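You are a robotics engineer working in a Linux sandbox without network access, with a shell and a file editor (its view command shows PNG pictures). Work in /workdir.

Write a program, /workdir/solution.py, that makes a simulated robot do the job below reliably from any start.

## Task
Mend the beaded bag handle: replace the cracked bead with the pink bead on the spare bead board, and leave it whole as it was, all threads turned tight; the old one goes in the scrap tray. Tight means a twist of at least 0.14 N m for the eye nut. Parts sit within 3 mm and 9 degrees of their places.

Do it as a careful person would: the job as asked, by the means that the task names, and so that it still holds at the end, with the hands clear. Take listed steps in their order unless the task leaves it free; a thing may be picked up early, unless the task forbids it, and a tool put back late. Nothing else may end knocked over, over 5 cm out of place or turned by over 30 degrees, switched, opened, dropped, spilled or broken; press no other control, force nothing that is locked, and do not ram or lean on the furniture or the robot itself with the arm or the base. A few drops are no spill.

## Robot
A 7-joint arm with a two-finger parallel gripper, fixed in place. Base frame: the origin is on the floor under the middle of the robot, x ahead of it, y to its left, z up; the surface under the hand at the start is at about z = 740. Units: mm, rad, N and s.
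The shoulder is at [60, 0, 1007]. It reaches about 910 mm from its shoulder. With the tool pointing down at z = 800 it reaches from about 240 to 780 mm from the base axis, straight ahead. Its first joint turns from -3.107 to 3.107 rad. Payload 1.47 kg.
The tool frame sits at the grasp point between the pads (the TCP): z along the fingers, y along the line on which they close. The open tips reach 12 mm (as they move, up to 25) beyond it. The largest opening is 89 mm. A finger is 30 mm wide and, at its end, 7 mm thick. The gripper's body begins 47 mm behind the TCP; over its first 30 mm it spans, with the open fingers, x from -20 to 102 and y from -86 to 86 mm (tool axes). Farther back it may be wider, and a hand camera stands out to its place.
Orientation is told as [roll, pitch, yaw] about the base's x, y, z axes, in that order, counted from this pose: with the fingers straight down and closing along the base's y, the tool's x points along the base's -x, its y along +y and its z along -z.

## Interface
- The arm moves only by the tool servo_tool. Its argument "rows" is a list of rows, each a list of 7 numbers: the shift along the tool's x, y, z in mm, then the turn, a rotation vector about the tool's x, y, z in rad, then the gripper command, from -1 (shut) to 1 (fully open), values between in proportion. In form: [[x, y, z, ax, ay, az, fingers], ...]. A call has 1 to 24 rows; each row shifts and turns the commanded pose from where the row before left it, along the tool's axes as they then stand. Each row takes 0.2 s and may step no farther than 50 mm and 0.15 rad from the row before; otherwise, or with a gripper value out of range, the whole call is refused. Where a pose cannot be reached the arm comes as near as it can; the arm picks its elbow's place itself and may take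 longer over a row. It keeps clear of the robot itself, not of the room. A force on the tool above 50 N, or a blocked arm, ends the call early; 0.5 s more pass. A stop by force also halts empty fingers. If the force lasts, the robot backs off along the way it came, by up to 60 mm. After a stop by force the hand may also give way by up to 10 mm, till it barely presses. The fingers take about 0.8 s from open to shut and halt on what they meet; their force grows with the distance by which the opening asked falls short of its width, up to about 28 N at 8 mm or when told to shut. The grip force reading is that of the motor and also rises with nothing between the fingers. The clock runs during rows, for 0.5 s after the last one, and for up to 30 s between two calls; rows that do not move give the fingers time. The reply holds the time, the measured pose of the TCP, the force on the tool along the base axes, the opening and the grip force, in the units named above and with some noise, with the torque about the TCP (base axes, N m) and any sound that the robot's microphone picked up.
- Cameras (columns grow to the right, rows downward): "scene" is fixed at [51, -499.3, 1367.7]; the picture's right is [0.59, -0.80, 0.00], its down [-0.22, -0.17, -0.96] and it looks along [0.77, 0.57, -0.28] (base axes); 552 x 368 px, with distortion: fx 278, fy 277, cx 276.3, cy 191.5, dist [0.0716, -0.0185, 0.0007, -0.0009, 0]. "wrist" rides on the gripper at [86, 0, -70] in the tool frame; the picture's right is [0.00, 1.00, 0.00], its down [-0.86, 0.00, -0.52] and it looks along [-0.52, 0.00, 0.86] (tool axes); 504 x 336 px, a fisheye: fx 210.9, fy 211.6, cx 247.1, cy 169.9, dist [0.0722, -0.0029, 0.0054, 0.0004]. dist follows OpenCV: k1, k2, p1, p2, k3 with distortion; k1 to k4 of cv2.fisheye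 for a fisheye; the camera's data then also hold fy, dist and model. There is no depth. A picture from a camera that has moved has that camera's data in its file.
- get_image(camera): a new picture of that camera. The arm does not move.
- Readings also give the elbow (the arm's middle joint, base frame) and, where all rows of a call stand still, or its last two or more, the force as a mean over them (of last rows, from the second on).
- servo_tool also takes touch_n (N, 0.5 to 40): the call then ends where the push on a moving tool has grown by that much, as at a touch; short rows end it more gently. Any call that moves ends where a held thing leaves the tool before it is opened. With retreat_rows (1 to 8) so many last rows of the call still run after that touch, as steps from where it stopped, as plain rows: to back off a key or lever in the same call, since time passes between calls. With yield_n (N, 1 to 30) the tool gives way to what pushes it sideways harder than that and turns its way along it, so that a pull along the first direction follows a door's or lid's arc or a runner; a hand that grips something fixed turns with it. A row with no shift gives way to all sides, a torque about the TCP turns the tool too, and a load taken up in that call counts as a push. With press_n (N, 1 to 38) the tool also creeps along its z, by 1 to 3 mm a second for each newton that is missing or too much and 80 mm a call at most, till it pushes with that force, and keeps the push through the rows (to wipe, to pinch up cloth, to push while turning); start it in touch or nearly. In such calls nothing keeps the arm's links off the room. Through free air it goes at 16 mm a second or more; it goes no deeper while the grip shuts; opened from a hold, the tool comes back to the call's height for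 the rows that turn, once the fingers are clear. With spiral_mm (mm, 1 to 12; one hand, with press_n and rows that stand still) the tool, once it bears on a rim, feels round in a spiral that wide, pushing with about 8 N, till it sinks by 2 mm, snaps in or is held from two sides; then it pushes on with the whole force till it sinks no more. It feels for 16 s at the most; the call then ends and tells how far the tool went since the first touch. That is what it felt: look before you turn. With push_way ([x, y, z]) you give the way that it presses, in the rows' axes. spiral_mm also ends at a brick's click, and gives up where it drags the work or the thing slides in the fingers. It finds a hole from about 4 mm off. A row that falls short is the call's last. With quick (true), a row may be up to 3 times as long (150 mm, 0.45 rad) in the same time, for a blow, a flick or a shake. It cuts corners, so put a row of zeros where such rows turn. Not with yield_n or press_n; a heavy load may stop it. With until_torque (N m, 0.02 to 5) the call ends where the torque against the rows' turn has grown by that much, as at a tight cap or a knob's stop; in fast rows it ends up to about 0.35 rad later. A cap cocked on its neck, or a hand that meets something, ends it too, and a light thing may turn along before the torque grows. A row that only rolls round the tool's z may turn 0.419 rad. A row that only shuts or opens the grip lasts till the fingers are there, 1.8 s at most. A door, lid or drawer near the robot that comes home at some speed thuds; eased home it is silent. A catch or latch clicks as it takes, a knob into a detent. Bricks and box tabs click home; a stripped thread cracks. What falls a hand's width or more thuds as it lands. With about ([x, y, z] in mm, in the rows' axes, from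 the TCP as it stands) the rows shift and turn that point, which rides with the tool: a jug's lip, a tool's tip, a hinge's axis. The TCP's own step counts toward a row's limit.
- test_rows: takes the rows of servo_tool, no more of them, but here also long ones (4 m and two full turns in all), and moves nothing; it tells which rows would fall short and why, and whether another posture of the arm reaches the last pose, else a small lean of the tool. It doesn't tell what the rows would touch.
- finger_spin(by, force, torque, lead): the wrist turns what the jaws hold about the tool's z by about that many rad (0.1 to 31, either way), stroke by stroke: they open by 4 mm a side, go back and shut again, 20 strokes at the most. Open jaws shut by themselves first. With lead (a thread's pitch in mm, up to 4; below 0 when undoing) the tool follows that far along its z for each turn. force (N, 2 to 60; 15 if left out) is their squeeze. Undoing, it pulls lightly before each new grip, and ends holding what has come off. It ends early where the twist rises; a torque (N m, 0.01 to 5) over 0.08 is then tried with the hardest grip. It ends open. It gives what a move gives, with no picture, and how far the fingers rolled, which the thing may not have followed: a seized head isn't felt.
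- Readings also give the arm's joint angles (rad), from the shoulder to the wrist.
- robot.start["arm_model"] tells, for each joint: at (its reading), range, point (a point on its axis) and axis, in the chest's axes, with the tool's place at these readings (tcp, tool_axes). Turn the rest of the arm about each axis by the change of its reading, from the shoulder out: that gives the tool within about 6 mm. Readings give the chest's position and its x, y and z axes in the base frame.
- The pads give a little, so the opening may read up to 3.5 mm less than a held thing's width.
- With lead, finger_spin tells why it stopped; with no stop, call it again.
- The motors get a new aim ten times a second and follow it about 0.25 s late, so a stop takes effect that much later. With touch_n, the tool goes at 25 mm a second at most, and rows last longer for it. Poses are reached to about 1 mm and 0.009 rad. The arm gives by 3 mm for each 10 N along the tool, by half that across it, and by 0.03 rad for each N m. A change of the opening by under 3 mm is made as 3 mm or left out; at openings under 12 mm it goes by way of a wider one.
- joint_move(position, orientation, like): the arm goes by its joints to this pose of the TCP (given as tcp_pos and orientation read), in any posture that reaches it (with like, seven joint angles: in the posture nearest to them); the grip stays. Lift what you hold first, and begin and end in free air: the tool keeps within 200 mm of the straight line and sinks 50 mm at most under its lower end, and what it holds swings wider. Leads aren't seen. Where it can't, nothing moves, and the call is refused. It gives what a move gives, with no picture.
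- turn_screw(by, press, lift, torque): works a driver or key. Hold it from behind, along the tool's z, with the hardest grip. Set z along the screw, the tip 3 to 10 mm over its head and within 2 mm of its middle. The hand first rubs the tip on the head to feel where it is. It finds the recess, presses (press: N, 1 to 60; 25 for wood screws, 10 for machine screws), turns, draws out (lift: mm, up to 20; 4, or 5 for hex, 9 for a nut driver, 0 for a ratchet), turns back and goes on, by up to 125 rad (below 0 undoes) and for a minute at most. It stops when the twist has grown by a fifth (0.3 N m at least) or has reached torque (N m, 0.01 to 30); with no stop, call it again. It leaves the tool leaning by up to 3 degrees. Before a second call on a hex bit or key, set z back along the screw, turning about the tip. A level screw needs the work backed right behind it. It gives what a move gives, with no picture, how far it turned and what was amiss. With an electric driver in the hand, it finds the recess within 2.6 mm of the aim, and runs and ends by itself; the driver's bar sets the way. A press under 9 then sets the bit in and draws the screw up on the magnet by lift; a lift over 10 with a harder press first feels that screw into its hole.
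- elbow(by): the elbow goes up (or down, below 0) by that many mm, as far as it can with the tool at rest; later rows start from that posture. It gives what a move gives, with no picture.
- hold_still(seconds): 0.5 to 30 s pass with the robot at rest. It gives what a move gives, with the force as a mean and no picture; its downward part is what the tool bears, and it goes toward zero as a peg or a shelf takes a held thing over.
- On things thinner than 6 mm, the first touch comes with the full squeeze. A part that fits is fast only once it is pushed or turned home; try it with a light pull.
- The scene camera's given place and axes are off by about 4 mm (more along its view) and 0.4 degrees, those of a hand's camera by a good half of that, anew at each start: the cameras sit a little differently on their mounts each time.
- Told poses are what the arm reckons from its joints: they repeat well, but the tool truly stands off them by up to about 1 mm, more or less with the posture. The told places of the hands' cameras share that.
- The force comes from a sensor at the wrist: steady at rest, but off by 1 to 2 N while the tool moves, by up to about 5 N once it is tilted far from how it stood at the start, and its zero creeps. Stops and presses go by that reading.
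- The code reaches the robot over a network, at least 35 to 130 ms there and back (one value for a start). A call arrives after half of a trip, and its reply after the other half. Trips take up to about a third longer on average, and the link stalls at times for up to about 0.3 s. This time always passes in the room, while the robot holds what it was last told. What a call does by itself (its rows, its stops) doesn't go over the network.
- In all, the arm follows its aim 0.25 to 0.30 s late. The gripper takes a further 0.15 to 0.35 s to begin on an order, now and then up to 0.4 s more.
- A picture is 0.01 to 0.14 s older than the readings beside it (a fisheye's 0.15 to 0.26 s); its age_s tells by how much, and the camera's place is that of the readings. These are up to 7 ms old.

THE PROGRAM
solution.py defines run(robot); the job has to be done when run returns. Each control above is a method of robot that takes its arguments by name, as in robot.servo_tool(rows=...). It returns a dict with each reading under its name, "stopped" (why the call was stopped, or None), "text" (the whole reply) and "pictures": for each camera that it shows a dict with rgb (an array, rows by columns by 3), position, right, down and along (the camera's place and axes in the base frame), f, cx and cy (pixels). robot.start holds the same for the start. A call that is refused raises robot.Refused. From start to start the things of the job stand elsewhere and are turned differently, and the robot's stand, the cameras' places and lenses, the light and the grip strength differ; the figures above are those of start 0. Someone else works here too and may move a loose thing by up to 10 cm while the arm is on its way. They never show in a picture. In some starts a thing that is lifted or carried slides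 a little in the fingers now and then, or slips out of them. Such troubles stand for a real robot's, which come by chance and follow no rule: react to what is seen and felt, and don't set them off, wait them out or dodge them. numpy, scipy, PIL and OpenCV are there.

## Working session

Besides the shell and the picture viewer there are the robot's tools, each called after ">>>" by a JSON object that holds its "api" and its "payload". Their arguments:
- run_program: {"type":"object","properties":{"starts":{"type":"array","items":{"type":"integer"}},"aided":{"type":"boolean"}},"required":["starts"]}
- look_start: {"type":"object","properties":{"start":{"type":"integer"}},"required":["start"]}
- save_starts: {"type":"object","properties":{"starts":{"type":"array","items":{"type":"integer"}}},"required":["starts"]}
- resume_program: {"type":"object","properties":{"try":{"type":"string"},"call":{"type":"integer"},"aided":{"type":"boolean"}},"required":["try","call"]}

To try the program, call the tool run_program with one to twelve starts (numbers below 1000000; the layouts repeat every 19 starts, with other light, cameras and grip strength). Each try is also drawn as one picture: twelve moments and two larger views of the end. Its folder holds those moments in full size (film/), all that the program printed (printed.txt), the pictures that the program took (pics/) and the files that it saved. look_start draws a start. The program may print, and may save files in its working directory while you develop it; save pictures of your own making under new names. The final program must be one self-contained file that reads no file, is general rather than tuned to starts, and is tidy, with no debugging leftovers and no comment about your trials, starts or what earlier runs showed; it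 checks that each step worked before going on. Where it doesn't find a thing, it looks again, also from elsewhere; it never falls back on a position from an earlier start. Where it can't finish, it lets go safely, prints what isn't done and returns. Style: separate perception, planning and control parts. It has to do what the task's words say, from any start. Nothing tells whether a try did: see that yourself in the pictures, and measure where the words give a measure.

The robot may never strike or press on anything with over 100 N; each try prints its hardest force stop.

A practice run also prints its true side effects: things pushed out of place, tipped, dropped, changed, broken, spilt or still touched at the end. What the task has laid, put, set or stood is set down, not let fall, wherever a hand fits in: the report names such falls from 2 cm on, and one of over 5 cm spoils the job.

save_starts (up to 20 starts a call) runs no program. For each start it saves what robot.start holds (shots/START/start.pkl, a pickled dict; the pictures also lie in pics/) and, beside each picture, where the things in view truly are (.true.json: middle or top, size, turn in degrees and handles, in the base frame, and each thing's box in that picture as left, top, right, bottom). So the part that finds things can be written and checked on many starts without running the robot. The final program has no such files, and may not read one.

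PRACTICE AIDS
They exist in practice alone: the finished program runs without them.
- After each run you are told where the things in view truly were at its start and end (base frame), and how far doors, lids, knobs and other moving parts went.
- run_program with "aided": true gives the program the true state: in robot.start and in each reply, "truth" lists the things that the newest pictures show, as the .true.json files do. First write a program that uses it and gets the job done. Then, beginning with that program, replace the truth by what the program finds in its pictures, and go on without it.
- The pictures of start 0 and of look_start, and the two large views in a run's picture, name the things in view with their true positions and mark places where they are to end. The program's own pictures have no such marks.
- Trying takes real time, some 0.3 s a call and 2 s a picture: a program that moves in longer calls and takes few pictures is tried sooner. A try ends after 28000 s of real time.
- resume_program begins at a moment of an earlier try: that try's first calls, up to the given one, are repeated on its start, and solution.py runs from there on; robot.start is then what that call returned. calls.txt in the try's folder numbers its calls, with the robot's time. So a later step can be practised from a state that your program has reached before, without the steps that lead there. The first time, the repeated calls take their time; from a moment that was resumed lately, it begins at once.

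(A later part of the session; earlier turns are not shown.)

```bash
cd /workdir; ls; wc -l src/*; cat dev/build.sh; ls runs
```

```text
__pycache__
dev
pics
runs
shots
solution.py
src
start0
  169 src/0_head.py
  424 src/1_perception.py
  398 src/2_planning.py
  663 src/3_control.py
 1654 total
#!/bin/bash
# usage: build.sh [debug] [extra files]
cd /workdir
cat src/[0-9]_*.py > solution.py
if [ "$1" = debug ]; then shift; cat dev/debug_tail.py "$@" >> solution.py; fi
python3 -m py_compile solution.py && wc -l solution.py
002_start0
003_start0
004_start2
005_start0
006_start0
007_start0
008_start0
009_start0
010_start0
011_start0
012_start10
012_start11
012_start13
012_start14
012_start16
012_start4
012_start7
013_start0
014_start0
015_start102
015_start105
015_start107
015_start108
015_start109
015_start111
015_start97
015_start99
```

```bash
cd /workdir; cat src/0_head.py src/1_perception.py
```

```text
"""Mend the beaded bag handle.

The handle stands upright in a jig. The program unscrews its eye nut, parks the beads that sit
above the cracked one, sets the cracked bead in the scrap tray, threads the spare and the parked
beads back on in their old order, and tightens the nut.

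Beads are pinched with the lower corner of the leaning fingers. The rod then passes in front of
the hand, and the wrist camera looks straight down the bead's hole.

Units are mm, rad, N and N m, in the base frame unless a name says otherwise.
"""
import itertools
import math
from dataclasses import dataclass, replace

import cv2
import numpy as np
from scipy.optimize import minimize
from scipy.spatial.transform import Rotation


# ======================================================================================
# The things of the job, and the hand
# ======================================================================================

@dataclass(frozen=True)
class Kind:
    """A round part of the handle. For the eye nut this is its body, without the eye."""
    name: str
    colour: str
    radius: float
    height: float
    bevel: float


TEAL = Kind("teal bead", "teal", 11.0, 20.0, 3.0)
PINK = Kind("pink bead", "pink", 13.5, 24.0, 4.0)
CREAM = Kind("cream bead", "cream", 16.0, 32.0, 5.0)
SPACER = Kind("spacer bead", "gold", 9.0, 9.0, 3.0)
BLUE = Kind("blue bead", "blue", 11.0, 20.0, 3.0)
NUT = Kind("eye nut", "gold", 11.0, 15.0, 1.0)

BEAD_ORDER = (TEAL, PINK, SPACER, CREAM, SPACER, PINK, TEAL)   # from the foot up, as on the leaflet
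HOLE_RADIUS = 3.9
ROD_RADIUS = 3.0
NUT_HEIGHT = 36.0
EYE_WIDTH, EYE_THICKNESS = 20.0, 6.0
THREAD_PITCH = 1.0
THREAD_LEAD_IN = 4.0          # the nut slips this far over the rod before its thread bites

ROUGH_TABLE_Z = 740.0         # refined by touch
FIRST_BEAD_LEVEL = 39.0       # these three are heights above the table
ROD_TIP_LEVEL = 187.0
HANDLE_TOP_LEVEL = 213.0


@dataclass(frozen=True)
class Shape:
    """A flat thing on the table, made of centred blocks (length, width, height)."""
    colours: tuple
    blocks: tuple
    floor: float = None       # height of the inner floor, for a tray


JIG = Shape(("teal",), ((80, 60, 16), (120, 22, 10), (50, 40, 36)))
BEAD_TRAY = Shape(("grey",), ((220, 140, 12),), floor=4.0)
SCRAP_TRAY = Shape(("red",), ((110, 80, 25),), floor=4.0)
BOARD = Shape(("wood", "red", "blue"), ((180, 50, 12),))
TRAY_WALL = 4.0
BOARD_PEG_SPACING = 60.0


@dataclass(eq=False)
class Part:
    """One part and where it was last known to be."""
    kind: Kind
    name: str
    xy: np.ndarray = None     # its middle; None while it is on the rod or in the hand
    floor: float = None       # height of what it rests on
    lying: bool = False
    angle: float = 0.0        # lying: the way from its foot to its top; upright nut: its eye's plane


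@dataclass(frozen=True, eq=False)
class Footprint:
    """A Shape at a place on the table."""
    shape: Shape
    xy: np.ndarray
    yaw: float

    def to_base(self, local):
        return self.xy + np.asarray(local, float) @ plane_turn(self.yaw).T

    def depth(self, xy, block=0):
        """How far points lie inside the outline of a block (below 0: outside)."""
        local = (np.asarray(xy, float) - self.xy) @ plane_turn(self.yaw)
        return (np.array(self.shape.blocks[block][:2]) / 2 - np.abs(local)).min(axis=-1)


UP = np.array([0.0, 0.0, 1.0])
FULL_GAP = 88.8
PAD_INSET = 1.0                                    # a pad ends this far inside its finger's outline
FINGER_TIP = 24.8                                  # beyond the TCP, with the fingers on a bead
CAMERA = np.array([86.0, 0.0, -70.0])              # these four are points in the tool frame
LOW_CORNER = np.array([-15.0, 0.0, FINGER_TIP])
HIGH_CORNER = np.array([15.0, 0.0, FINGER_TIP])
TIP_MIDDLE = np.array([0.0, 0.0, FINGER_TIP])
LEAN = math.atan2(CAMERA[0] - LOW_CORNER[0], LOW_CORNER[2] - CAMERA[2])   # camera above LOW_CORNER
FINGERS_DOWN = np.diag([-1.0, 1.0, -1.0])


def wrap(angle):
    return (angle + math.pi) % (2 * math.pi) - math.pi


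def bearing(xy):
    return math.atan2(xy[1], xy[0])


def direction(angle):
    return np.array([math.cos(angle), math.sin(angle)])


def plane_turn(angle):
    return np.column_stack([direction(angle), direction(angle + math.pi / 2)])


def at(xy, z):
    """Points of the plane, raised to height z."""
    xy = np.asarray(xy, float)
    return np.concatenate([xy, np.full(xy.shape[:-1] + (1,), float(z))], axis=-1)


def circle(radius, count=24):
    angles = np.linspace(0, 2 * math.pi, count, endpoint=False)
    return radius * np.column_stack([np.cos(angles), np.sin(angles)])


def grid(half_x, half_y, step):
    """Points that fill a centred rectangle, its edges included."""
    xs, ys = (np.linspace(-half, half, 1 + math.ceil(2 * half / step)) for half in (half_x, half_y))
    return np.stack(np.meshgrid(xs, ys), axis=-1).reshape(-1, 2)


def tool_axes(orientation):
    return Rotation.from_euler("xyz", orientation).as_matrix() @ FINGERS_DOWN


def tip_reach(gap):
    """How far the finger tips reach beyond the TCP; they swing on links 55 mm long."""
    return math.sqrt(55.0 ** 2 - (gap / 2 - 8.9) ** 2) - 30.04


def hand_boxes(gap):
    """The hand as boxes (low corner, high corner) in the tool frame."""
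    tip, side = tip_reach(gap), gap / 2
    finger = [((-15, side, tip - 56), (15, side + 7, tip)),
              ((-8, side, tip - 56), (8, side + 13, tip - 16)),
              ((-15, side, tip - 62), (15, side + 20, tip - 33)),
              ((-15, 0, -95), (15, min(side + 50, 86), tip - 55))]
    mirrored = [((low[0], -high[1], low[2]), (high[0], -low[1], high[2])) for low, high in finger]
    body = [((-28, -56, -85), (28, 56, -42)),
            ((-38, -56, -150), (38, 56, -85)),
            ((-58, -16, -118), (-28, 16, -75)),
            ((-42, -56, -295), (42, 56, -150)),
            ((36, -16, -125), (113, 16, -61))]     # the camera on its stalk comes last
    return np.array(finger + mirrored + body, float)


# ======================================================================================
# Perception
# ======================================================================================

# Hue (degrees), hue tolerance and saturation range of the log colour ratios, taken
# relative to the table top so that the light's and the camera's cast drop out.
COLOURS = {
    "pink": (39, 12, 0.25, 9.0),
    "red": (13, 12, 0.35, 9.0),
    "teal": (170, 20, 0.22, 9.0),
    "gold": (-75, 20, 0.28, 9.0),
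    "blue": (122, 15, 0.40, 9.0),
    "grey": (121, 24, 0.11, 0.34),
    "wood": (-63, 24, 0.06, 0.26),
    "cream": (0, 180, 0.0, 0.08),      # the table's own tint
}


@dataclass(frozen=True, eq=False)
class Camera:
    """The wrist camera's place and axes in the tool frame, and the tint it gives the table top."""
    place: np.ndarray
    axes: np.ndarray
    tint: np.ndarray = None

    @classmethod
    def as_told(cls, picture, readings):
        to_tool = tool_axes(readings["orientation"]).T
        return cls(to_tool @ (np.array(picture["position"]) - readings["tcp_pos"]),
                   to_tool @ np.column_stack([picture["right"], picture["down"], picture["along"]]))


class View:
    """One wrist picture: its geometry, its colours and which pixels the hand leaves free."""

    def __init__(self, camera, picture, readings):
        self.picture = picture
        self.tcp = np.array(readings["tcp_pos"], float)
        self.tool = tool_axes(readings["orientation"])
        self.gap = readings["finger_gap"]
        self.eye = self.tcp + self.tool @ camera.place
        self.axes = self.tool @ camera.axes
        smooth = cv2.GaussianBlur(picture["rgb"].astype(np.float32), (0, 0), 0.7)
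        logs = np.log(smooth + 6.0)
        self.light = logs.mean(axis=2)
        self.glare = (smooth[..., :2].min(axis=2) > 240).astype(np.float32)
        self.free = self._free_pixels()
        ratios = np.dstack([logs[..., 0] - logs[..., 1], logs[..., 2] - logs[..., 1]])
        self.tint = self._commonest(ratios) if camera.tint is None else camera.tint
        self.chroma = (ratios - self.tint).astype(np.float32)
        self.looks = np.dstack([self.chroma, 0.4 * self.light])

    def project(self, points):
        x, y, z = np.moveaxis((np.asarray(points, float) - self.eye) @ self.axes, -1, 0)
        off_axis = np.hypot(x, y) + 1e-9
        theta = np.arctan2(off_axis, z)
        scale = theta * np.polyval([*self.picture["dist"][3::-1], 1.0], theta ** 2) / off_axis
        return np.stack([self.picture["cx"] + self.picture["f"] * scale * x,
                         self.picture["cy"] + self.picture["fy"] * scale * y], axis=-1)

    @staticmethod
    def read(image, pixels):
        """An image's values at sub-pixel places; 0 outside it."""
        maps = np.ascontiguousarray(pixels, np.float32).reshape(-1, pixels.shape[-2], 2)
        values = cv2.remap(image, maps, None, cv2.INTER_LINEAR)
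        return values.reshape(pixels.shape[:-1] + image.shape[2:])

    def sample(self, image, points):
        return self.read(image, self.project(points))

    def mask(self, *colours):
        a, b = self.chroma[..., 0], self.chroma[..., 1]
        hue, saturation = np.degrees(np.arctan2(b, a)), np.hypot(a, b)
        found = np.zeros(hue.shape, bool)
        for colour in colours:
            middle, tolerance, least, most = COLOURS[colour]
            found |= ((np.abs((hue - middle + 180) % 360 - 180) <= tolerance)
                      & (saturation >= least) & (saturation <= most))
        return found.astype(np.float32)

    def hide(self, points):
        """Leave out the pixels that a convex body covers."""
        self._cover(self.free, points)

    def _cover(self, image, points):
        hull = cv2.convexHull(np.round(self.project(points)).astype(np.int32))
        cv2.fillConvexPoly(image, hull, 0.0)

    def _free_pixels(self):
        rows, columns = np.indices(self.light.shape)
        from_middle = np.hypot(columns - self.picture["cx"], rows - self.picture["cy"])
        free = (from_middle < 1.13 * self.picture["f"]).astype(np.float32)
        corners = np.indices((2, 2, 2)).reshape(3, -1).T
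        for low, high in hand_boxes(self.gap)[:9]:
            self._cover(free, self.tcp + (low + corners * (high - low)) @ self.tool.T)
        return cv2.erode(free, np.ones((3, 3)))

    def _commonest(self, ratios):
        """The commonest tint in the picture, which is that of the table top."""
        values = ratios[self.free > 0][::7]
        tint = np.median(values, axis=0)
        for window in (0.12, 0.06, 0.04, 0.03):
            near = values[np.linalg.norm(values - tint, axis=1) < window]
            if len(near):
                tint = np.median(near, axis=0)
        return tint


class Plan:
    """A view laid flat on a level plane: a square map around a point."""

    def __init__(self, view, middle, half_size, z, cell):
        steps = np.arange(-half_size, half_size + cell / 2, cell)
        self.cell = cell
        self.xy = np.asarray(middle) + np.stack(np.meshgrid(steps, steps), axis=-1)
        self.pixels = view.project(at(self.xy, z))
        self.seen = (view.read(view.free, self.pixels) > 0.5).astype(np.float32)

    def offsets(self, reach):
        count = math.ceil(reach / self.cell)
        steps = np.arange(-count, count + 1) * self.cell
        return np.stack(np.meshgrid(steps, steps), axis=-1)

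    def mean(self, image, region, least_seen=0.6):
        """An image's mean over a region centred on each cell, and the share of it in sight."""
        kernel = (region / region.sum()).astype(np.float32)
        total, share = (cv2.filter2D(layer, -1, kernel, borderType=cv2.BORDER_CONSTANT)
                        for layer in (View.read(image, self.pixels) * self.seen, self.seen))
        return total / np.maximum(share, least_seen), share


def find_mount_error(views):
    """How far the camera sits from where the views assume it (tool frame), from the pads' edges."""
    along = np.linspace(0.1, 0.9, 12)[:, None]

    def edge_sharpness(view):
        tip = tip_reach(view.gap) - PAD_INSET
        points, outward = [], []
        for y in (view.gap / 2, -view.gap / 2):
            corner = np.array([LOW_CORNER[0] + PAD_INSET, y, tip])
            for edge, normal in (([28.0, 0, 0], [0, 0, 1.0]), ([0, 0, -25.0], [-1.0, 0, 0])):
                points.append(corner + along * edge)
                outward.append(np.tile(normal, (len(along), 1)))
        points, outward = np.vstack(points), np.vstack(outward)
        brightness = np.exp(view.light - np.median(view.light[view.free > 0]))

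        def pixels(local):
            return view.project(view.tcp + local @ view.tool.T)

        tangents = np.gradient(pixels(points).reshape(4, -1, 2), axis=1).reshape(-1, 2)
        normals = tangents[:, ::-1] * [1, -1] / np.linalg.norm(tangents, axis=1, keepdims=True)
        normals *= np.sign(((pixels(points + outward) - pixels(points)) * normals).sum(axis=1))[:, None]

        def score(errors):
            edge = pixels(points - np.asarray(errors)[..., None, :])
            return (view.read(brightness, edge + normals) - view.read(brightness, edge - normals)).mean(axis=-1)

        return score

    scores = [edge_sharpness(view) for view in views]
    coarse = (np.indices((15, 15, 15)).reshape(3, -1).T - 7) * 0.9
    first = coarse[np.argmax(sum(score(coarse) for score in scores))]
    simplex = first + np.vstack([np.zeros(3), 0.6 * np.eye(3)])
    return minimize(lambda error: -sum(score(error) for score in scores), first, method="Nelder-Mead",
                    options={"initial_simplex": simplex, "xatol": 0.03, "fatol": 1.0}).x


def find_shape(view, shape, table_z, near, reach, least_score=0.5):
    """The Footprint of a flat thing within reach of a point, or None."""
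    length, _, height = shape.blocks[0]
    size = max(block[0] for block in shape.blocks) / 2 + 20
    mask = view.mask(*shape.colours)

    def best(middle, within, cell, yaws):
        plan = Plan(view, middle, within + size, table_z + 0.75 * height, cell)
        offsets = plan.offsets(math.hypot(size, shape.blocks[0][1] / 2 + 12))
        allowed = np.linalg.norm(plan.xy - middle, axis=-1) <= within
        results = []
        for yaw in yaws:
            placed = Footprint(shape, np.zeros(2), yaw)
            depth = np.max([placed.depth(offsets, i) for i in range(len(shape.blocks))], axis=0)
            body = np.clip(depth / cell + 0.5, 0, 1)
            border = np.clip(14 / cell - np.abs(depth) / cell, 0, 1)
            whole, _ = plan.mean(mask, body, least_seen=0.35)
            inside, _ = plan.mean(mask, border * body)
            outside, share = plan.mean(mask, border * (1 - body), least_seen=0.3)
            score = ((inside + whole) / 2 - outside) * allowed * (share > 0.3)
            cell_index = np.unravel_index(np.argmax(score), score.shape)
            results.append((score[cell_index], Footprint(shape, plan.xy[cell_index], yaw)))
        return max(results, key=lambda result: result[0])

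    _, rough = best(np.asarray(near, float), reach, 4.0, np.radians(np.arange(0, 180, 6)))
    score, fine = best(rough.xy, 7.0, max(1.0, length / 120), rough.yaw + np.radians(np.arange(-5, 6)))
    return fine if score >= least_score else None


def find_board(view, table_z, near, reach):
    """The spare bead board, which is told from other wood by the blue bead on it."""
    for xy in find_candidates(view, BLUE, table_z + BOARD.blocks[0][2], near, reach):
        board = find_shape(view, BOARD, table_z, xy, BOARD_PEG_SPACING + 15, least_score=0.3)
        if board is not None:
            return board
    return None


def find_bare_table(view, table_z, near, reach):
    """Places with nothing but table top for some way around them."""
    plan = Plan(view, near, reach, table_z, 5.0)
    bare, _ = plan.mean(view.mask("cream"), (np.linalg.norm(plan.offsets(50), axis=-1) <= 50) * 1.0, least_seen=1.0)
    return plan.xy[::4, ::4][bare[::4, ::4] > 0.95]


def find_paper(view, table_z, near, reach, bead_tray):
    """Obstacle points for the leaflet: a wide, pale area that is taken to rise from its edge."""
    plan = Plan(view, near, reach, table_z, 8.0)
    pale = view.read(view.mask("grey"), plan.pixels) * plan.seen > 0.5
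    if bead_tray is not None:
        pale &= bead_tray.depth(plan.xy) < -25
    pale = cv2.morphologyEx(pale.astype(np.uint8), cv2.MORPH_OPEN, np.ones((4, 4)))
    pale = cv2.morphologyEx(pale, cv2.MORPH_CLOSE, np.ones((15, 15)))
    inward = cv2.distanceTransform(pale, cv2.DIST_L2, 3) * plan.cell
    return np.column_stack([plan.xy[pale > 0], table_z + np.minimum(2 * inward[pale > 0], 265)])


def find_candidates(view, kind, floor, near, reach):
    """Places within reach of a point that look like a part of this kind, the likeliest first."""
    plan = Plan(view, near, reach + 30, floor + kind.height / 2, 2.0)
    distance = np.linalg.norm(plan.offsets(kind.radius + 12), axis=-1)
    disc = (distance <= kind.radius - 1) * 1.0
    ring = ((distance >= kind.radius + 4) & (distance <= kind.radius + 11)) * 1.0
    mask = view.mask(kind.colour)
    filled, share = plan.mean(mask, disc)
    score = filled - plan.mean(mask, ring, least_seen=0.3)[0]
    if kind is CREAM:                  # on the table it stands out by its brightness alone
        brighter = plan.mean(view.light, disc, 0.1)[0] - plan.mean(view.light, ring, 0.1)[0]
        score = np.maximum(score, np.minimum(4 * brighter, 1) * filled * (filled > 0.6))
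    distance = np.linalg.norm(plan.xy - near, axis=-1)
    score *= (share > 0.5) & (distance <= reach)
    ranks = score - distance / 1500
    places = []
    while len(places) < 6:
        cell_index = np.unravel_index(np.argmax(np.where(score > 0.25, ranks, -9)), score.shape)
        if score[cell_index] <= 0.25:
            break
        places.append(plan.xy[cell_index])
        score[np.linalg.norm(plan.xy - places[-1], axis=-1) < 1.6 * kind.radius] = 0
    return places


def part_frame(part):
    """A resting part's foot (the middle of its lower face) and the way from there to its top."""
    if not part.lying:
        return at(part.xy, part.floor), UP
    axis = at(direction(part.angle), 0)
    return at(part.xy, part.floor + part.kind.radius) - axis * part.kind.height / 2, axis


def ring_around(middle, axis, radius):
    first = np.cross(axis, [0.3, 0.5, 0.81])
    first /= np.linalg.norm(first)
    return middle + circle(radius) @ np.array([first, np.cross(axis, first)])


def body_points(kind, foot, axis):
    """Points on a part's surface whose hull is its outline."""
    profile = [(level, kind.radius - inset)
               for rise, inset in ((0, kind.bevel), (0.3 * kind.bevel, 0.3 * kind.bevel), (kind.bevel, 0))
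               for level in (rise, kind.height - rise)]
    return np.vstack([ring_around(foot + level * axis, axis, radius) for level, radius in profile])


def whole_points(kind, foot, axis):
    """The same, and for the nut the room that its eye may take."""
    levels = np.linspace(kind.height, NUT_HEIGHT, 4) if kind is NUT else []
    return np.vstack([body_points(kind, foot, axis)]
                     + [ring_around(foot + level * axis, axis, EYE_WIDTH / 2) for level in levels])


class Outline:
    """The outline of a convex body in a view, scored for small level shifts of the body."""

    def __init__(self, view, points, count=40):
        self.view = view
        hull = cv2.convexHull(view.project(points).astype(np.float32))[:, 0].astype(float)
        closed = np.vstack([hull, hull[:1]])
        run = np.r_[0, np.cumsum(np.linalg.norm(np.diff(closed, axis=0), axis=1))]
        places = np.linspace(0, run[-1], count, endpoint=False)
        self.pixels = np.column_stack([np.interp(places, run, closed[:, i]) for i in (0, 1)])
        tangents = np.roll(self.pixels, -1, axis=0) - np.roll(self.pixels, 1, axis=0)
        normals = tangents[:, ::-1] * [1, -1] / (np.linalg.norm(tangents, axis=1, keepdims=True) + 1e-9)
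        self.normals = normals * np.sign(((self.pixels - self.pixels.mean(axis=0)) * normals).sum())
        middle = points.mean(axis=0)
        self.per_mm = view.project(middle + np.eye(3)[:2]) - view.project(middle)

    def _across(self, image, shifts, half_width):
        pixels = self.pixels + (shifts @ self.per_mm)[:, None, :]
        step = half_width * self.normals
        seen = self.view.read(self.view.free, pixels)
        weights = seen / np.maximum(seen.sum(axis=1, keepdims=True), 0.5 * seen.shape[1])
        return self.view.read(image, pixels - step) - self.view.read(image, pixels + step), weights

    def sharpness(self, shifts):
        """How clear an edge runs all along the outline."""
        change, weights = self._across(self.view.looks, shifts, 1.0)
        return (np.log1p(np.linalg.norm(change, axis=-1) / 0.1) * weights).sum(axis=1)

    def contrast(self, image, shifts, half_width=2.0):
        """How much higher an image is just inside the outline than just outside."""
        change, weights = self._across(image, shifts, half_width)
        return (change * weights).sum(axis=1)


def hole_outline(view, kind, foot, axis):
    """The outline of the bead's hole on the face that is turned to the camera, if one is."""
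    for face, normal in ((foot + kind.height * axis, axis), (foot, -axis)):
        sight = view.eye - face
        if kind is not NUT and sight @ normal > 0.3 * np.linalg.norm(sight):
            return Outline(view, ring_around(face, axis, HOLE_RADIUS), 16)
    return None


def best_shift(score, reach):
    """The level shift within reach that scores highest, and that score."""
    shift = np.zeros(2)
    for half, step in ((reach, 0.7), (0.8, 0.16)):
        shifts = shift + grid(half, half, step)
        scores = score(shifts)
        shift = shifts[np.argmax(scores)]
    return shift, float(scores.max())


def fit_body(views, masks, kind, foot, axis, reach):
    """Slide a part's model until it matches the views; gives the level shift and the match."""
    models = [(Outline(view, body_points(kind, foot, axis)), hole_outline(view, kind, foot, axis), mask)
              for view, mask in zip(views, masks)]

    def score(shifts):
        return np.mean([outline.sharpness(shifts) + 0.5 * outline.contrast(mask, shifts)
                        + (0 if hole is None else 0.5 * hole.sharpness(shifts))
                        for outline, hole, mask in models], axis=0)

    return best_shift(score, reach)


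def fit_part(views, part, reach, angles=None):
    """The part's best place (and angle, out of the given ones), and how well it matches there."""
    masks = [view.mask(part.kind.colour) for view in views]
    results = []
    for angle in [part.angle] if angles is None else angles:
        trial = replace(part, angle=angle)
        shift, match = fit_body(views, masks, part.kind, *part_frame(trial), reach)
        results.append((replace(trial, xy=part.xy + shift), match))
    return max(results, key=lambda result: result[1])


def fit_lying(views, part):
    rough, _ = fit_part(views, replace(part, lying=True), 12.0, np.radians(np.arange(0, 180, 10)))
    fine, match = fit_part(views, rough, 2.0, rough.angle + np.radians(np.arange(-8, 9, 2)))
    if part.kind is NUT:               # its eye is at the end where the gold runs on
        beyond = (grid(6.0, 8.0, 2.0) + [NUT.height / 2 + 9, 0]) @ plane_turn(fine.angle).T
        ahead, behind = (views[0].sample(views[0].mask("gold"), at(fine.xy + side * beyond, fine.floor + NUT.radius))
                         for side in (1, -1))
        fine.angle += math.pi * (behind.sum() > ahead.sum())
    return fine, match


def colour_share(view, kind, foot, axis=UP):
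    """The share of a part's upper side that shows its colour."""
    if axis[2] > 0.5:
        radii = np.linspace(HOLE_RADIUS + 1.5, kind.radius - 1.5, 3)
        points = np.vstack([ring_around(foot + kind.height * axis, axis, radius) for radius in radii])
    else:
        across = grid(0.35 * kind.height, 0.6 * kind.radius, 2.0) @ np.array([axis, np.cross(UP, axis)])
        points = foot + axis * kind.height / 2 + 0.8 * kind.radius * UP + across
    seen = view.sample(view.free, points)
    coloured = np.maximum(view.mask(kind.colour), view.glare if kind.colour == "gold" else 0)
    return float((view.sample(coloured, points) * seen).sum() / max(seen.sum(), 10))


def hole_darkness(view, part):
    """How much darker an upright bead's hole is than the face around it."""
    top = at(part.xy, part.floor + part.kind.height)
    hole, face = (view.sample(view.light, ring_around(top, UP, radius)) for radius in (1.5, HOLE_RADIUS + 2.5))
    return float(np.median(face) - np.median(hole))


def find_eye_angle(view, xy, foot_z):
    """The way the nut's eye runs, from the straight edges that cross its top as seen from above."""
    angles = np.radians(np.arange(180))
    along, across = np.meshgrid(np.arange(-7, 7.1, 0.5), np.arange(-5.5, 5.6, 0.5))
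    points = [xy + np.dstack([along, across]) @ plane_turn(angle).T for angle in angles]
    profiles = view.sample(view.light, at(points, foot_z + NUT_HEIGHT)).mean(axis=2)
    return float(angles[np.argmax((np.diff(profiles, axis=1) ** 2).sum(axis=1))])


def fit_rod_tip(view, xy, tip_z):
    """The middle of the rod's tip as seen from above, and how clear its edge is."""
    outline = Outline(view, at(xy + circle(ROD_RADIUS), tip_z - 1.0), 24)
    shift, match = best_shift(outline.sharpness, 2.5)
    return xy + shift, match


def recognise(view, trial):
    """The part near a trial place, standing or lying, as seen from above; None if it is not there."""
    upright, match = fit_part([view], replace(trial, lying=False), 9.0)
    if trial.kind is NUT:
        upright.angle = find_eye_angle(view, upright.xy, upright.floor)
    else:
        match += float(np.clip(hole_darkness(view, upright) - 0.5, -0.5, 0.3))
    best, match = max((upright, match), fit_lying([view], trial), key=lambda result: result[1])
    return best if match > 1.1 and colour_share(view, best.kind, *part_frame(best)) > 0.5 else None


def crack_strength(view, xy, level):
    """How strongly thin dark lines mark the side of a pink bead that faces the camera."""
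    arcs, rises = np.meshgrid(np.arange(-13, 13.1, 0.5), np.arange(4, 17.1, 0.5))
    angles = bearing(view.eye[:2] - xy) + arcs / PINK.radius
    points = np.dstack([xy[0] + PINK.radius * np.cos(angles), xy[1] + PINK.radius * np.sin(angles), level + rises])
    side = view.sample(view.light, points)
    side = np.minimum(side, cv2.morphologyEx(side, cv2.MORPH_OPEN, np.ones((7, 7))) + 0.05)   # no highlights
    lines = cv2.morphologyEx(side, cv2.MORPH_BLACKHAT, np.ones((9, 9)), borderType=cv2.BORDER_REPLICATE)
    return float(np.percentile(lines, 95))
```

```bash
cd /workdir; cat src/2_planning.py
```

```text
# ======================================================================================
# Planning
# ======================================================================================

HOVER = 45.0                  # the hand stops this far above a place to look at it
GRIP_ROOM = 12.0              # the fingers open this much wider than a part
EYE_OPENING = 34.0
EYE_GRIP_LEVEL = 19.5         # finger tips above the nut's foot
LOOK_TILT = 0.26
SCOOP_TILT = -0.44            # leaning back, so that a lying part can be turned upright
STEEPEST_TILT = 0.92          # any more and the forearm comes too near the table
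FOREARM_RADIUS = 55.0
PARKING_SPACE = 45.0
# Headings relative to the line from the base, the best first. A leaning hand must not point along
# that line, where the wrist is singular.
LEAN_SWINGS = (-0.8, -0.6, -1.0, -1.25, -1.5, 0.8, 0.6, 1.0, 1.25, 1.5, -1.8, 1.8, -2.1, 2.1)
UPRIGHT_SWINGS = (-0.8, 0.0, -0.4, 0.4, 0.8, -1.2, 1.2, -1.6, 1.6, -2.0, 2.0, -2.4, 2.4)


@dataclass(frozen=True, eq=False)
class Pose:
    """The TCP's place, the way the camera side faces, and how far the fingers lean that way."""
    tcp: np.ndarray
    heading: float
    tilt: float

    @classmethod
    def placing(cls, anchor, point, heading, tilt):
        """The pose that puts a point of the tool frame on a point of the base frame."""
        return cls(point - cls(point, heading, tilt).axes @ anchor, heading, tilt)

    @classmethod
    def measured(cls, readings):
        axes = tool_axes(readings["orientation"])
        heading = math.atan2(axes[0, 1], -axes[1, 1])
        tilt = math.atan2(axes[:2, 2] @ direction(heading), -axes[2, 2])
        return cls(np.array(readings["tcp_pos"], float), heading, tilt)

    @property
    def orientation(self):
        return [0.0, float(self.tilt), float(wrap(self.heading + math.pi))]

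    @property
    def axes(self):
        return tool_axes(self.orientation)

    @property
    def swing(self):
        return wrap(self.heading - bearing(self.tcp))

    def point(self, anchor):
        return self.tcp + self.axes @ anchor

    def shifted(self, xy=(0.0, 0.0), z=0.0):
        return replace(self, tcp=self.tcp + at(xy, z))

    def above(self, z):
        """The same pose, but no lower than z."""
        return self.shifted(z=max(z - self.tcp[2], 0.0))

    def drawn_in(self, tilt):
        """A pose on the same bearing, well within reach, in which the hand can swing freely."""
        radius = np.clip(np.linalg.norm(self.tcp[:2]), 450.0, 600.0)
        return Pose(at(radius * direction(bearing(self.tcp)), self.tcp[2]), self.heading, tilt)


def path(start, end, step, turn):
    """Poses from start to end that go around the base, not past it, in steps within the limits."""
    first, last = (np.array([np.linalg.norm(pose.tcp[:2]), bearing(pose.tcp), pose.tcp[2], pose.swing, pose.tilt])
                   for pose in (start, end))
    outward, around, rise, swing, tilt = last - first
    length = math.sqrt(outward ** 2 + (around * max(first[0], last[0])) ** 2 + rise ** 2)
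    count = max(1, math.ceil(length / step - 1e-6), math.ceil(math.hypot(around + swing, tilt) / turn))
    return [Pose(at(radius * direction(angle), z), angle + swing, tilt)
            for radius, angle, z, swing, tilt in np.linspace(first, last, count + 1)[1:]]


def route(start, end, cruise_z):
    """Waypoints from one pose to another: up, across, and down."""
    turn = abs(end.swing - start.swing)
    if np.linalg.norm(end.tcp[:2] - start.tcp[:2]) < 15 and turn + abs(end.tilt - start.tilt) < 0.1:
        z = max(start.tcp[2], end.tcp[2])
        return [start.above(z), end.above(z), end]
    first, last = start.above(cruise_z), end.above(cruise_z)
    same_side = start.swing * end.swing > 0 and min(abs(start.swing), abs(end.swing)) > 0.4
    if same_side or max(start.tilt, end.tilt) <= LOOK_TILT + 0.05:
        return [first, last, end]
    return [first, first.drawn_in(LOOK_TILT), last.drawn_in(LOOK_TILT), last, end]


class ArmModel:
    """The arm's kinematics, for postures with the elbow up."""
    MOVING = [0, 1, 3, 4, 5, 6]
    LEAST = np.array([-2.9, -1.5, -0.1, 0.75, -2.6, 0.2, -2.9])
    MOST = np.array([2.9, 1.9, 0.1, 2.75, 2.6, 2.6, 2.9])

    def __init__(self, start):
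        model, chest, to_base = start["arm_model"], start["chest position"], np.array(start["chest axes"])
        self.home = np.array(model["at"])
        self.points = np.array(model["point"]) @ to_base + chest
        self.axes = np.array(model["axis"]) @ to_base
        self.axes /= np.linalg.norm(self.axes, axis=1, keepdims=True)
        self.tcp = np.array(model["tcp"]) @ to_base + chest
        self.tool = (np.array(model["tool_axes"]) @ to_base).T

    def forward(self, angles):
        """The TCP, the tool's axes, and each joint's place and axis."""
        turn, shift, points, axes = np.eye(3), np.zeros(3), [], []
        steps = Rotation.from_rotvec(self.axes * (angles - self.home)[:, None]).as_matrix()
        for point, axis, step in zip(self.points, self.axes, steps):
            points.append(turn @ point + shift)
            axes.append(turn @ axis)
            shift = shift + turn @ (point - step @ point)
            turn = turn @ step
        return turn @ self.tcp + shift, turn @ self.tool, np.array(points), np.array(axes)

    def posture(self, pose):
        """Joint angles that reach a pose with room to spare, or None."""
        angles = np.array([bearing(pose.tcp), 0.3, 0.0, 1.5, 0.0, 1.2, -pose.swing])
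        for target in (pose.drawn_in(0.0), pose.drawn_in(pose.tilt / 2), pose):
            angles, reached = self._approach(angles, target)
        return angles if reached and np.all((angles > self.LEAST) & (angles < self.MOST)) else None

    def _approach(self, angles, pose):
        angles, wanted = angles.copy(), pose.axes
        for _ in range(25):
            tcp, tool, points, axes = self.forward(angles)
            error = np.r_[(pose.tcp - tcp) / 300, Rotation.from_matrix(wanted @ tool.T).as_rotvec()]
            if np.linalg.norm(error) < 2e-3:
                return angles, True
            jacobian = np.vstack([np.cross(axes, tcp - points).T / 300, axes.T])[:, self.MOVING]
            step = jacobian.T @ np.linalg.solve(jacobian @ jacobian.T + 1e-3 * np.eye(6), error)
            angles[self.MOVING] += step * min(1.0, 0.4 / np.abs(step).max())
        return angles, False


class Bench:
    """What is known about the things on the table."""

    def __init__(self):
        self.table_z = ROUGH_TABLE_Z
        self.rod = None
        self.jig = self.bead_tray = self.scrap_tray = self.board = None
        self.paper = np.empty((0, 3))
        self.bare_table = np.empty((0, 2))
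        self.nut = Part(NUT, NUT.name)
        self.spare = Part(PINK, "spare bead")
        self.on_rod = [Part(kind, kind.name) for kind in BEAD_ORDER] + [self.nut]
        self.parts = self.on_rod + [self.spare]

    @property
    def rod_tip_z(self):
        return self.table_z + ROD_TIP_LEVEL

    @property
    def top_z(self):
        """Height of the handle's highest point."""
        return self.table_z + HANDLE_TOP_LEVEL if self.nut in self.on_rod else self.rod_tip_z

    @property
    def cruise_z(self):
        """A TCP height at which the hand and what it holds pass over the handle."""
        return self.table_z + (HANDLE_TOP_LEVEL + 40 if self.nut in self.on_rod else ROD_TIP_LEVEL + 56)

    def seat_z(self, part):
        """Height of a part's foot on the rod; if it is not there yet, on top of those that are."""
        below = self.on_rod[:self.on_rod.index(part)] if part in self.on_rod else self.on_rod
        return self.table_z + FIRST_BEAD_LEVEL + sum(other.kind.height for other in below)

    def footprints(self):
        return [each for each in (self.jig, self.bead_tray, self.scrap_tray, self.board) if each is not None]

    def floor_at(self, xy):
        heights = [block[2] if each.shape.floor is None else each.shape.floor
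                   for each in self.footprints() for i, block in enumerate(each.shape.blocks)
                   if each.depth(xy, i) > 0]
        return self.table_z + max(heights, default=0.0)

    def loose_parts(self, without=None):
        return [part for part in self.parts if part.xy is not None and part is not without]

    def handle_points(self):
        """Points on the rod and on the parts that are threaded on it."""
        levels = np.arange(self.table_z + FIRST_BEAD_LEVEL, self.rod_tip_z, 6.0)
        return np.vstack([at(self.rod + circle(ROD_RADIUS, 6), z) for z in [*levels, self.rod_tip_z]]
                         + [whole_points(part.kind, at(self.rod, self.seat_z(part)), UP) for part in self.on_rod])

    def obstacles(self, without=None, handle=True):
        groups = [self.paper] + [whole_points(part.kind, *part_frame(part)) for part in self.loose_parts(without)]
        for each in self.footprints():
            for length, width, height in each.shape.blocks:
                top = grid(length / 2, width / 2, TRAY_WALL)
                if each.shape.floor is not None:
                    top = top[(np.array([length, width]) / 2 - np.abs(top)).min(axis=1) <= TRAY_WALL]
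                groups.append(at(each.to_base(top), self.table_z + height))
        if self.board is not None:
            for peg in self.board.to_base([[-BOARD_PEG_SPACING, 0], [BOARD_PEG_SPACING, 0]]):
                groups.append(body_points(PINK, at(peg, self.floor_at(peg)), UP))
        return np.vstack(groups + ([self.handle_points()] if handle else []))


def clearance(pose, gap, obstacles):
    """The least distance between the hand and any obstacle point."""
    local = (obstacles - pose.tcp) @ pose.axes
    local = local[(np.abs(local[:, :2]) < 130).all(axis=1) & (local[:, 2] < 45)]
    boxes = hand_boxes(gap)
    outside = np.maximum(np.maximum(boxes[:, None, 0] - local, local - boxes[:, None, 1]), 0)
    return np.linalg.norm(outside, axis=-1).min(initial=99.0)


@dataclass(frozen=True, eq=False)
class Grip:
    """How to close the fingers on a part."""
    pose: Pose
    opening: float
    width: float              # the gap to expect
    ready: bool = True        # False: the part has to be set down and taken anew before it is fitted


@dataclass(eq=False)
class Hold:
    """A part in the fingers; foot and axis are in the tool frame."""
    part: Part
    grip: Grip
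    foot: np.ndarray
    axis: np.ndarray
    gap: float

    @property
    def upright_tilt(self):
        """The hand's tilt at which the part would stand on its foot."""
        return math.atan2(self.axis[0], -self.axis[2])


def pinch_level(kind):
    """Height of the finger tips above the foot of an upright part."""
    return min(6.0, kind.height / 4 - 0.5)


def pinch(kind, foot, heading, tilt, room=GRIP_ROOM):
    """A grip on the side of an upright part."""
    anchor = LOW_CORNER if tilt > 0 else TIP_MIDDLE
    pose = Pose.placing(anchor, foot + pinch_level(kind) * UP, heading, tilt)
    return Grip(pose, 2 * kind.radius + room, 2 * kind.radius, ready=tilt == LEAN and kind is not NUT)


def scoop(part, heading, tilt):
    """A grip on the side of a lying part, with the heading along its axis."""
    anchor = LOW_CORNER if tilt > 0 else TIP_MIDDLE
    ahead, rise = (3.0, HIGH_CORNER[0] * math.sin(-tilt)) if tilt < 0 else (0.0, 0.0)
    point = at(part.xy + ahead * direction(heading), part.floor + 2.5 + rise)
    return Grip(Pose.placing(anchor, point, heading, tilt), 2 * part.kind.radius + GRIP_ROOM,
                2 * part.kind.radius, ready=False)


def eye_grip(foot, heading):
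    """A grip from straight above on the flats of the nut's eye."""
    return Grip(Pose.placing(TIP_MIDDLE, foot + EYE_GRIP_LEVEL * UP, heading, 0.0), EYE_OPENING, EYE_THICKNESS)


def along_axis(angle, xy, swing):
    """Of the two headings along a line at xy, the one whose swing is nearer to the given one."""
    return bearing(xy) + swing + wrap(2 * (angle - bearing(xy) - swing)) / 2


class Planner:
    """Chooses hand poses that the arm reaches and that keep clear of the things on the bench."""

    def __init__(self, start, bench):
        self.arm = ArmModel(start)
        self.bench = bench

    def reachable(self, pose, obstacles=np.empty((0, 3))):
        """Whether the arm gets to a pose from above without its forearm meeting an obstacle."""
        angles = self.arm.posture(pose)
        if angles is None or self.arm.posture(pose.above(self.bench.cruise_z)) is None:
            return False
        elbow, wrist = self.arm.forward(angles)[2][[3, 5]]
        forearm = np.linspace(elbow, wrist, 15)
        return np.linalg.norm(obstacles[:, None] - forearm, axis=-1).min(initial=999.0) > FOREARM_RADIUS + 10

    def _first_clear(self, grips, obstacles, margins=(10.0, 3.0)):
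        for margin in margins:
            for grip in grips:
                if (clearance(grip.pose, grip.opening, obstacles) >= margin
                        and clearance(grip.pose.shifted(z=HOVER), grip.opening, obstacles) >= margin
                        and self.reachable(grip.pose, obstacles)):
                    return grip
        return None

    def _first_clear_pose(self, poses, gap, obstacles, margins=(10.0,)):
        grip = self._first_clear([Grip(pose, gap, gap) for pose in poses], obstacles, margins)
        return None if grip is None else grip.pose

    def overview(self, xy, height=400.0):
        """A pose for a wide look down on a place, or as near to it as the arm gets."""
        for radius in np.arange(min(max(np.linalg.norm(xy), 480.0), 760.0), 400.0, -30.0):
            point = at(radius * direction(bearing(xy)), self.bench.table_z + height)
            pose = Pose.placing(CAMERA, point, bearing(xy) - 0.45, LOOK_TILT)
            if self.arm.posture(pose) is not None:
                return pose
        return None

    def rod_heading(self):
        """A heading for all the work on the rod."""
        foot = at(self.bench.rod, self.bench.table_z + FIRST_BEAD_LEVEL + TEAL.height)
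        grips = [pinch(PINK, foot, bearing(foot) + swing, LEAN) for swing in LEAN_SWINGS]
        grip = self._first_clear(grips, self.bench.obstacles(handle=False))
        return None if grip is None else grip.pose.heading

    def side_look(self, part, azimuth):
        """A pose from which the camera sees a threaded bead's side; azimuth 0 is the robot's side."""
        sight = bearing(self.bench.rod) + azimuth
        poses = [Pose.placing(CAMERA, at(self.bench.rod - distance * direction(sight), self.bench.seat_z(part) + rise),
                              sight + aside, LEAN + 0.1)
                 for rise, distance in ((131, 130), (150, 145)) for aside in (-0.6, 0.6)]
        return self._first_clear_pose(poses, FULL_GAP, self.bench.obstacles())

    def close_look(self, part, trial, opening):
        """A pose with the camera straight above the place where a part is thought to be."""
        obstacles, foot = self.bench.obstacles(without=part), at(trial.xy, trial.floor)
        grips = [pinch(part.kind, foot, bearing(foot) + swing, LEAN) for swing in LEAN_SWINGS]
        best = self._first_clear(grips, obstacles)
        poses = [grip.pose.shifted(z=rise) for rise in (HOVER, 2 * HOVER, 4 * HOVER)
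                 for grip in ([] if best is None else [best]) + grips]
        return self._first_clear_pose(poses, opening, obstacles, (5.0,))

    def _best_grips(self, part):
        """The grips that get a loose part ready for the rod soonest."""
        foot = at(part.xy, part.floor)
        if part.lying:
            ways = [part.angle] if part.kind is NUT else [along_axis(part.angle, foot, swing) for swing in (0, math.pi)]
            return [scoop(part, way + aside, SCOOP_TILT) for aside in (0.0, -0.15, 0.15) for way in ways]
        if part.kind is NUT:
            return [eye_grip(foot, along_axis(part.angle, foot, swing)) for swing in (0, math.pi)]
        return [pinch(part.kind, foot, bearing(foot) + swing, LEAN) for swing in LEAN_SWINGS]

    def _other_grips(self, part):
        """Grips that only serve to get a part out of an awkward place."""
        foot = at(part.xy, part.floor)
        if part.lying:
            return [scoop(part, along_axis(part.angle, foot, swing) + aside, tilt)
                    for aside in (0.0, -0.2, 0.2, -0.4, 0.4) for tilt in (0.0, 0.4, LEAN) for swing in (0, math.pi)]
        return [pinch(part.kind, foot, bearing(foot) + swing, tilt, room)
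                for room in (GRIP_ROOM, 5.0) for tilt in (LEAN, 0.0, 0.4) for swing in np.arange(-2.4, 2.5, 0.15)]

    def pick(self, part):
        obstacles = self.bench.obstacles(without=part)
        return (self._first_clear(self._best_grips(part), obstacles)
                or self._first_clear(self._other_grips(part), obstacles, (6.0, 2.0, 0.1)))

    def _set_downs(self, hold, xy):
        """Ways to set the held part down at a place: the hand's pose, and the part as it then rests."""
        floor, kind = self.bench.floor_at(xy), hold.part.kind
        tilt = min(hold.upright_tilt, STEEPEST_TILT)
        if abs(hold.upright_tilt - tilt) < 0.3 and tilt > SCOOP_TILT:
            for swing in LEAN_SWINGS if tilt > LOOK_TILT else UPRIGHT_SWINGS:
                heading = bearing(xy) + swing
                yield (Pose.placing(hold.foot, at(xy, floor), heading, tilt),
                       Part(kind, hold.part.name, xy, floor, False, heading))
        else:
            for swing in (-math.pi / 2, math.pi / 2):
                pose = Pose.placing(hold.foot + hold.axis * kind.height / 2, at(xy, floor + kind.radius),
                                    bearing(xy) + swing, hold.grip.pose.tilt)
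                yield pose, Part(kind, hold.part.name, xy, floor, True, bearing(pose.axes @ hold.axis))

    def _set_down(self, hold, places, margin, to_be_taken_again):
        obstacles = self.bench.obstacles(without=hold.part)
        for xy in places:
            for pose, resting in itertools.islice(self._set_downs(hold, xy), 3 if to_be_taken_again else None):
                if self._first_clear_pose([pose], hold.grip.opening, obstacles, (margin,)) is None:
                    continue
                if not to_be_taken_again or self._first_clear(self._best_grips(resting), obstacles):
                    return pose, resting
        return None

    def parking(self, hold):
        """A free place for the held part: in the bead tray if the arm can work there, else on the table."""
        bench, areas = self.bench, [(self.bench.bare_table, 2 * PARKING_SPACE)]
        if bench.bead_tray is not None:
            length, width, _ = BEAD_TRAY.blocks[0]
            areas.insert(0, (bench.bead_tray.to_base(grid(length / 2 - 28, width / 2 - 28, 14.0)), PARKING_SPACE))
        taken = np.array([bench.rod] + [part.xy for part in bench.loose_parts(without=hold.part)])
        for places, space in areas:
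            free = places[np.linalg.norm(places[:, None] - taken, axis=-1).min(axis=1) >= space]
            effort = np.linalg.norm(free - bench.rod, axis=1) + np.abs(np.linalg.norm(free, axis=1) - 550)
            found = self._set_down(hold, free[np.argsort(effort)[:40]], 6.0, to_be_taken_again=True)
            if found is not None:
                return found
        return None

    def scrapping(self, hold):
        """A place for the held part in the scrap tray, as near its middle as the hand gets."""
        length, width, _ = SCRAP_TRAY.blocks[0]
        inside = grid(length / 2 - 25, width / 2 - 25, 7.5)
        places = self.bench.scrap_tray.to_base(inside[np.argsort(np.linalg.norm(inside, axis=1))])
        return self._set_down(hold, places, 8.0, False) or self._set_down(hold, places, 3.0, False)
```

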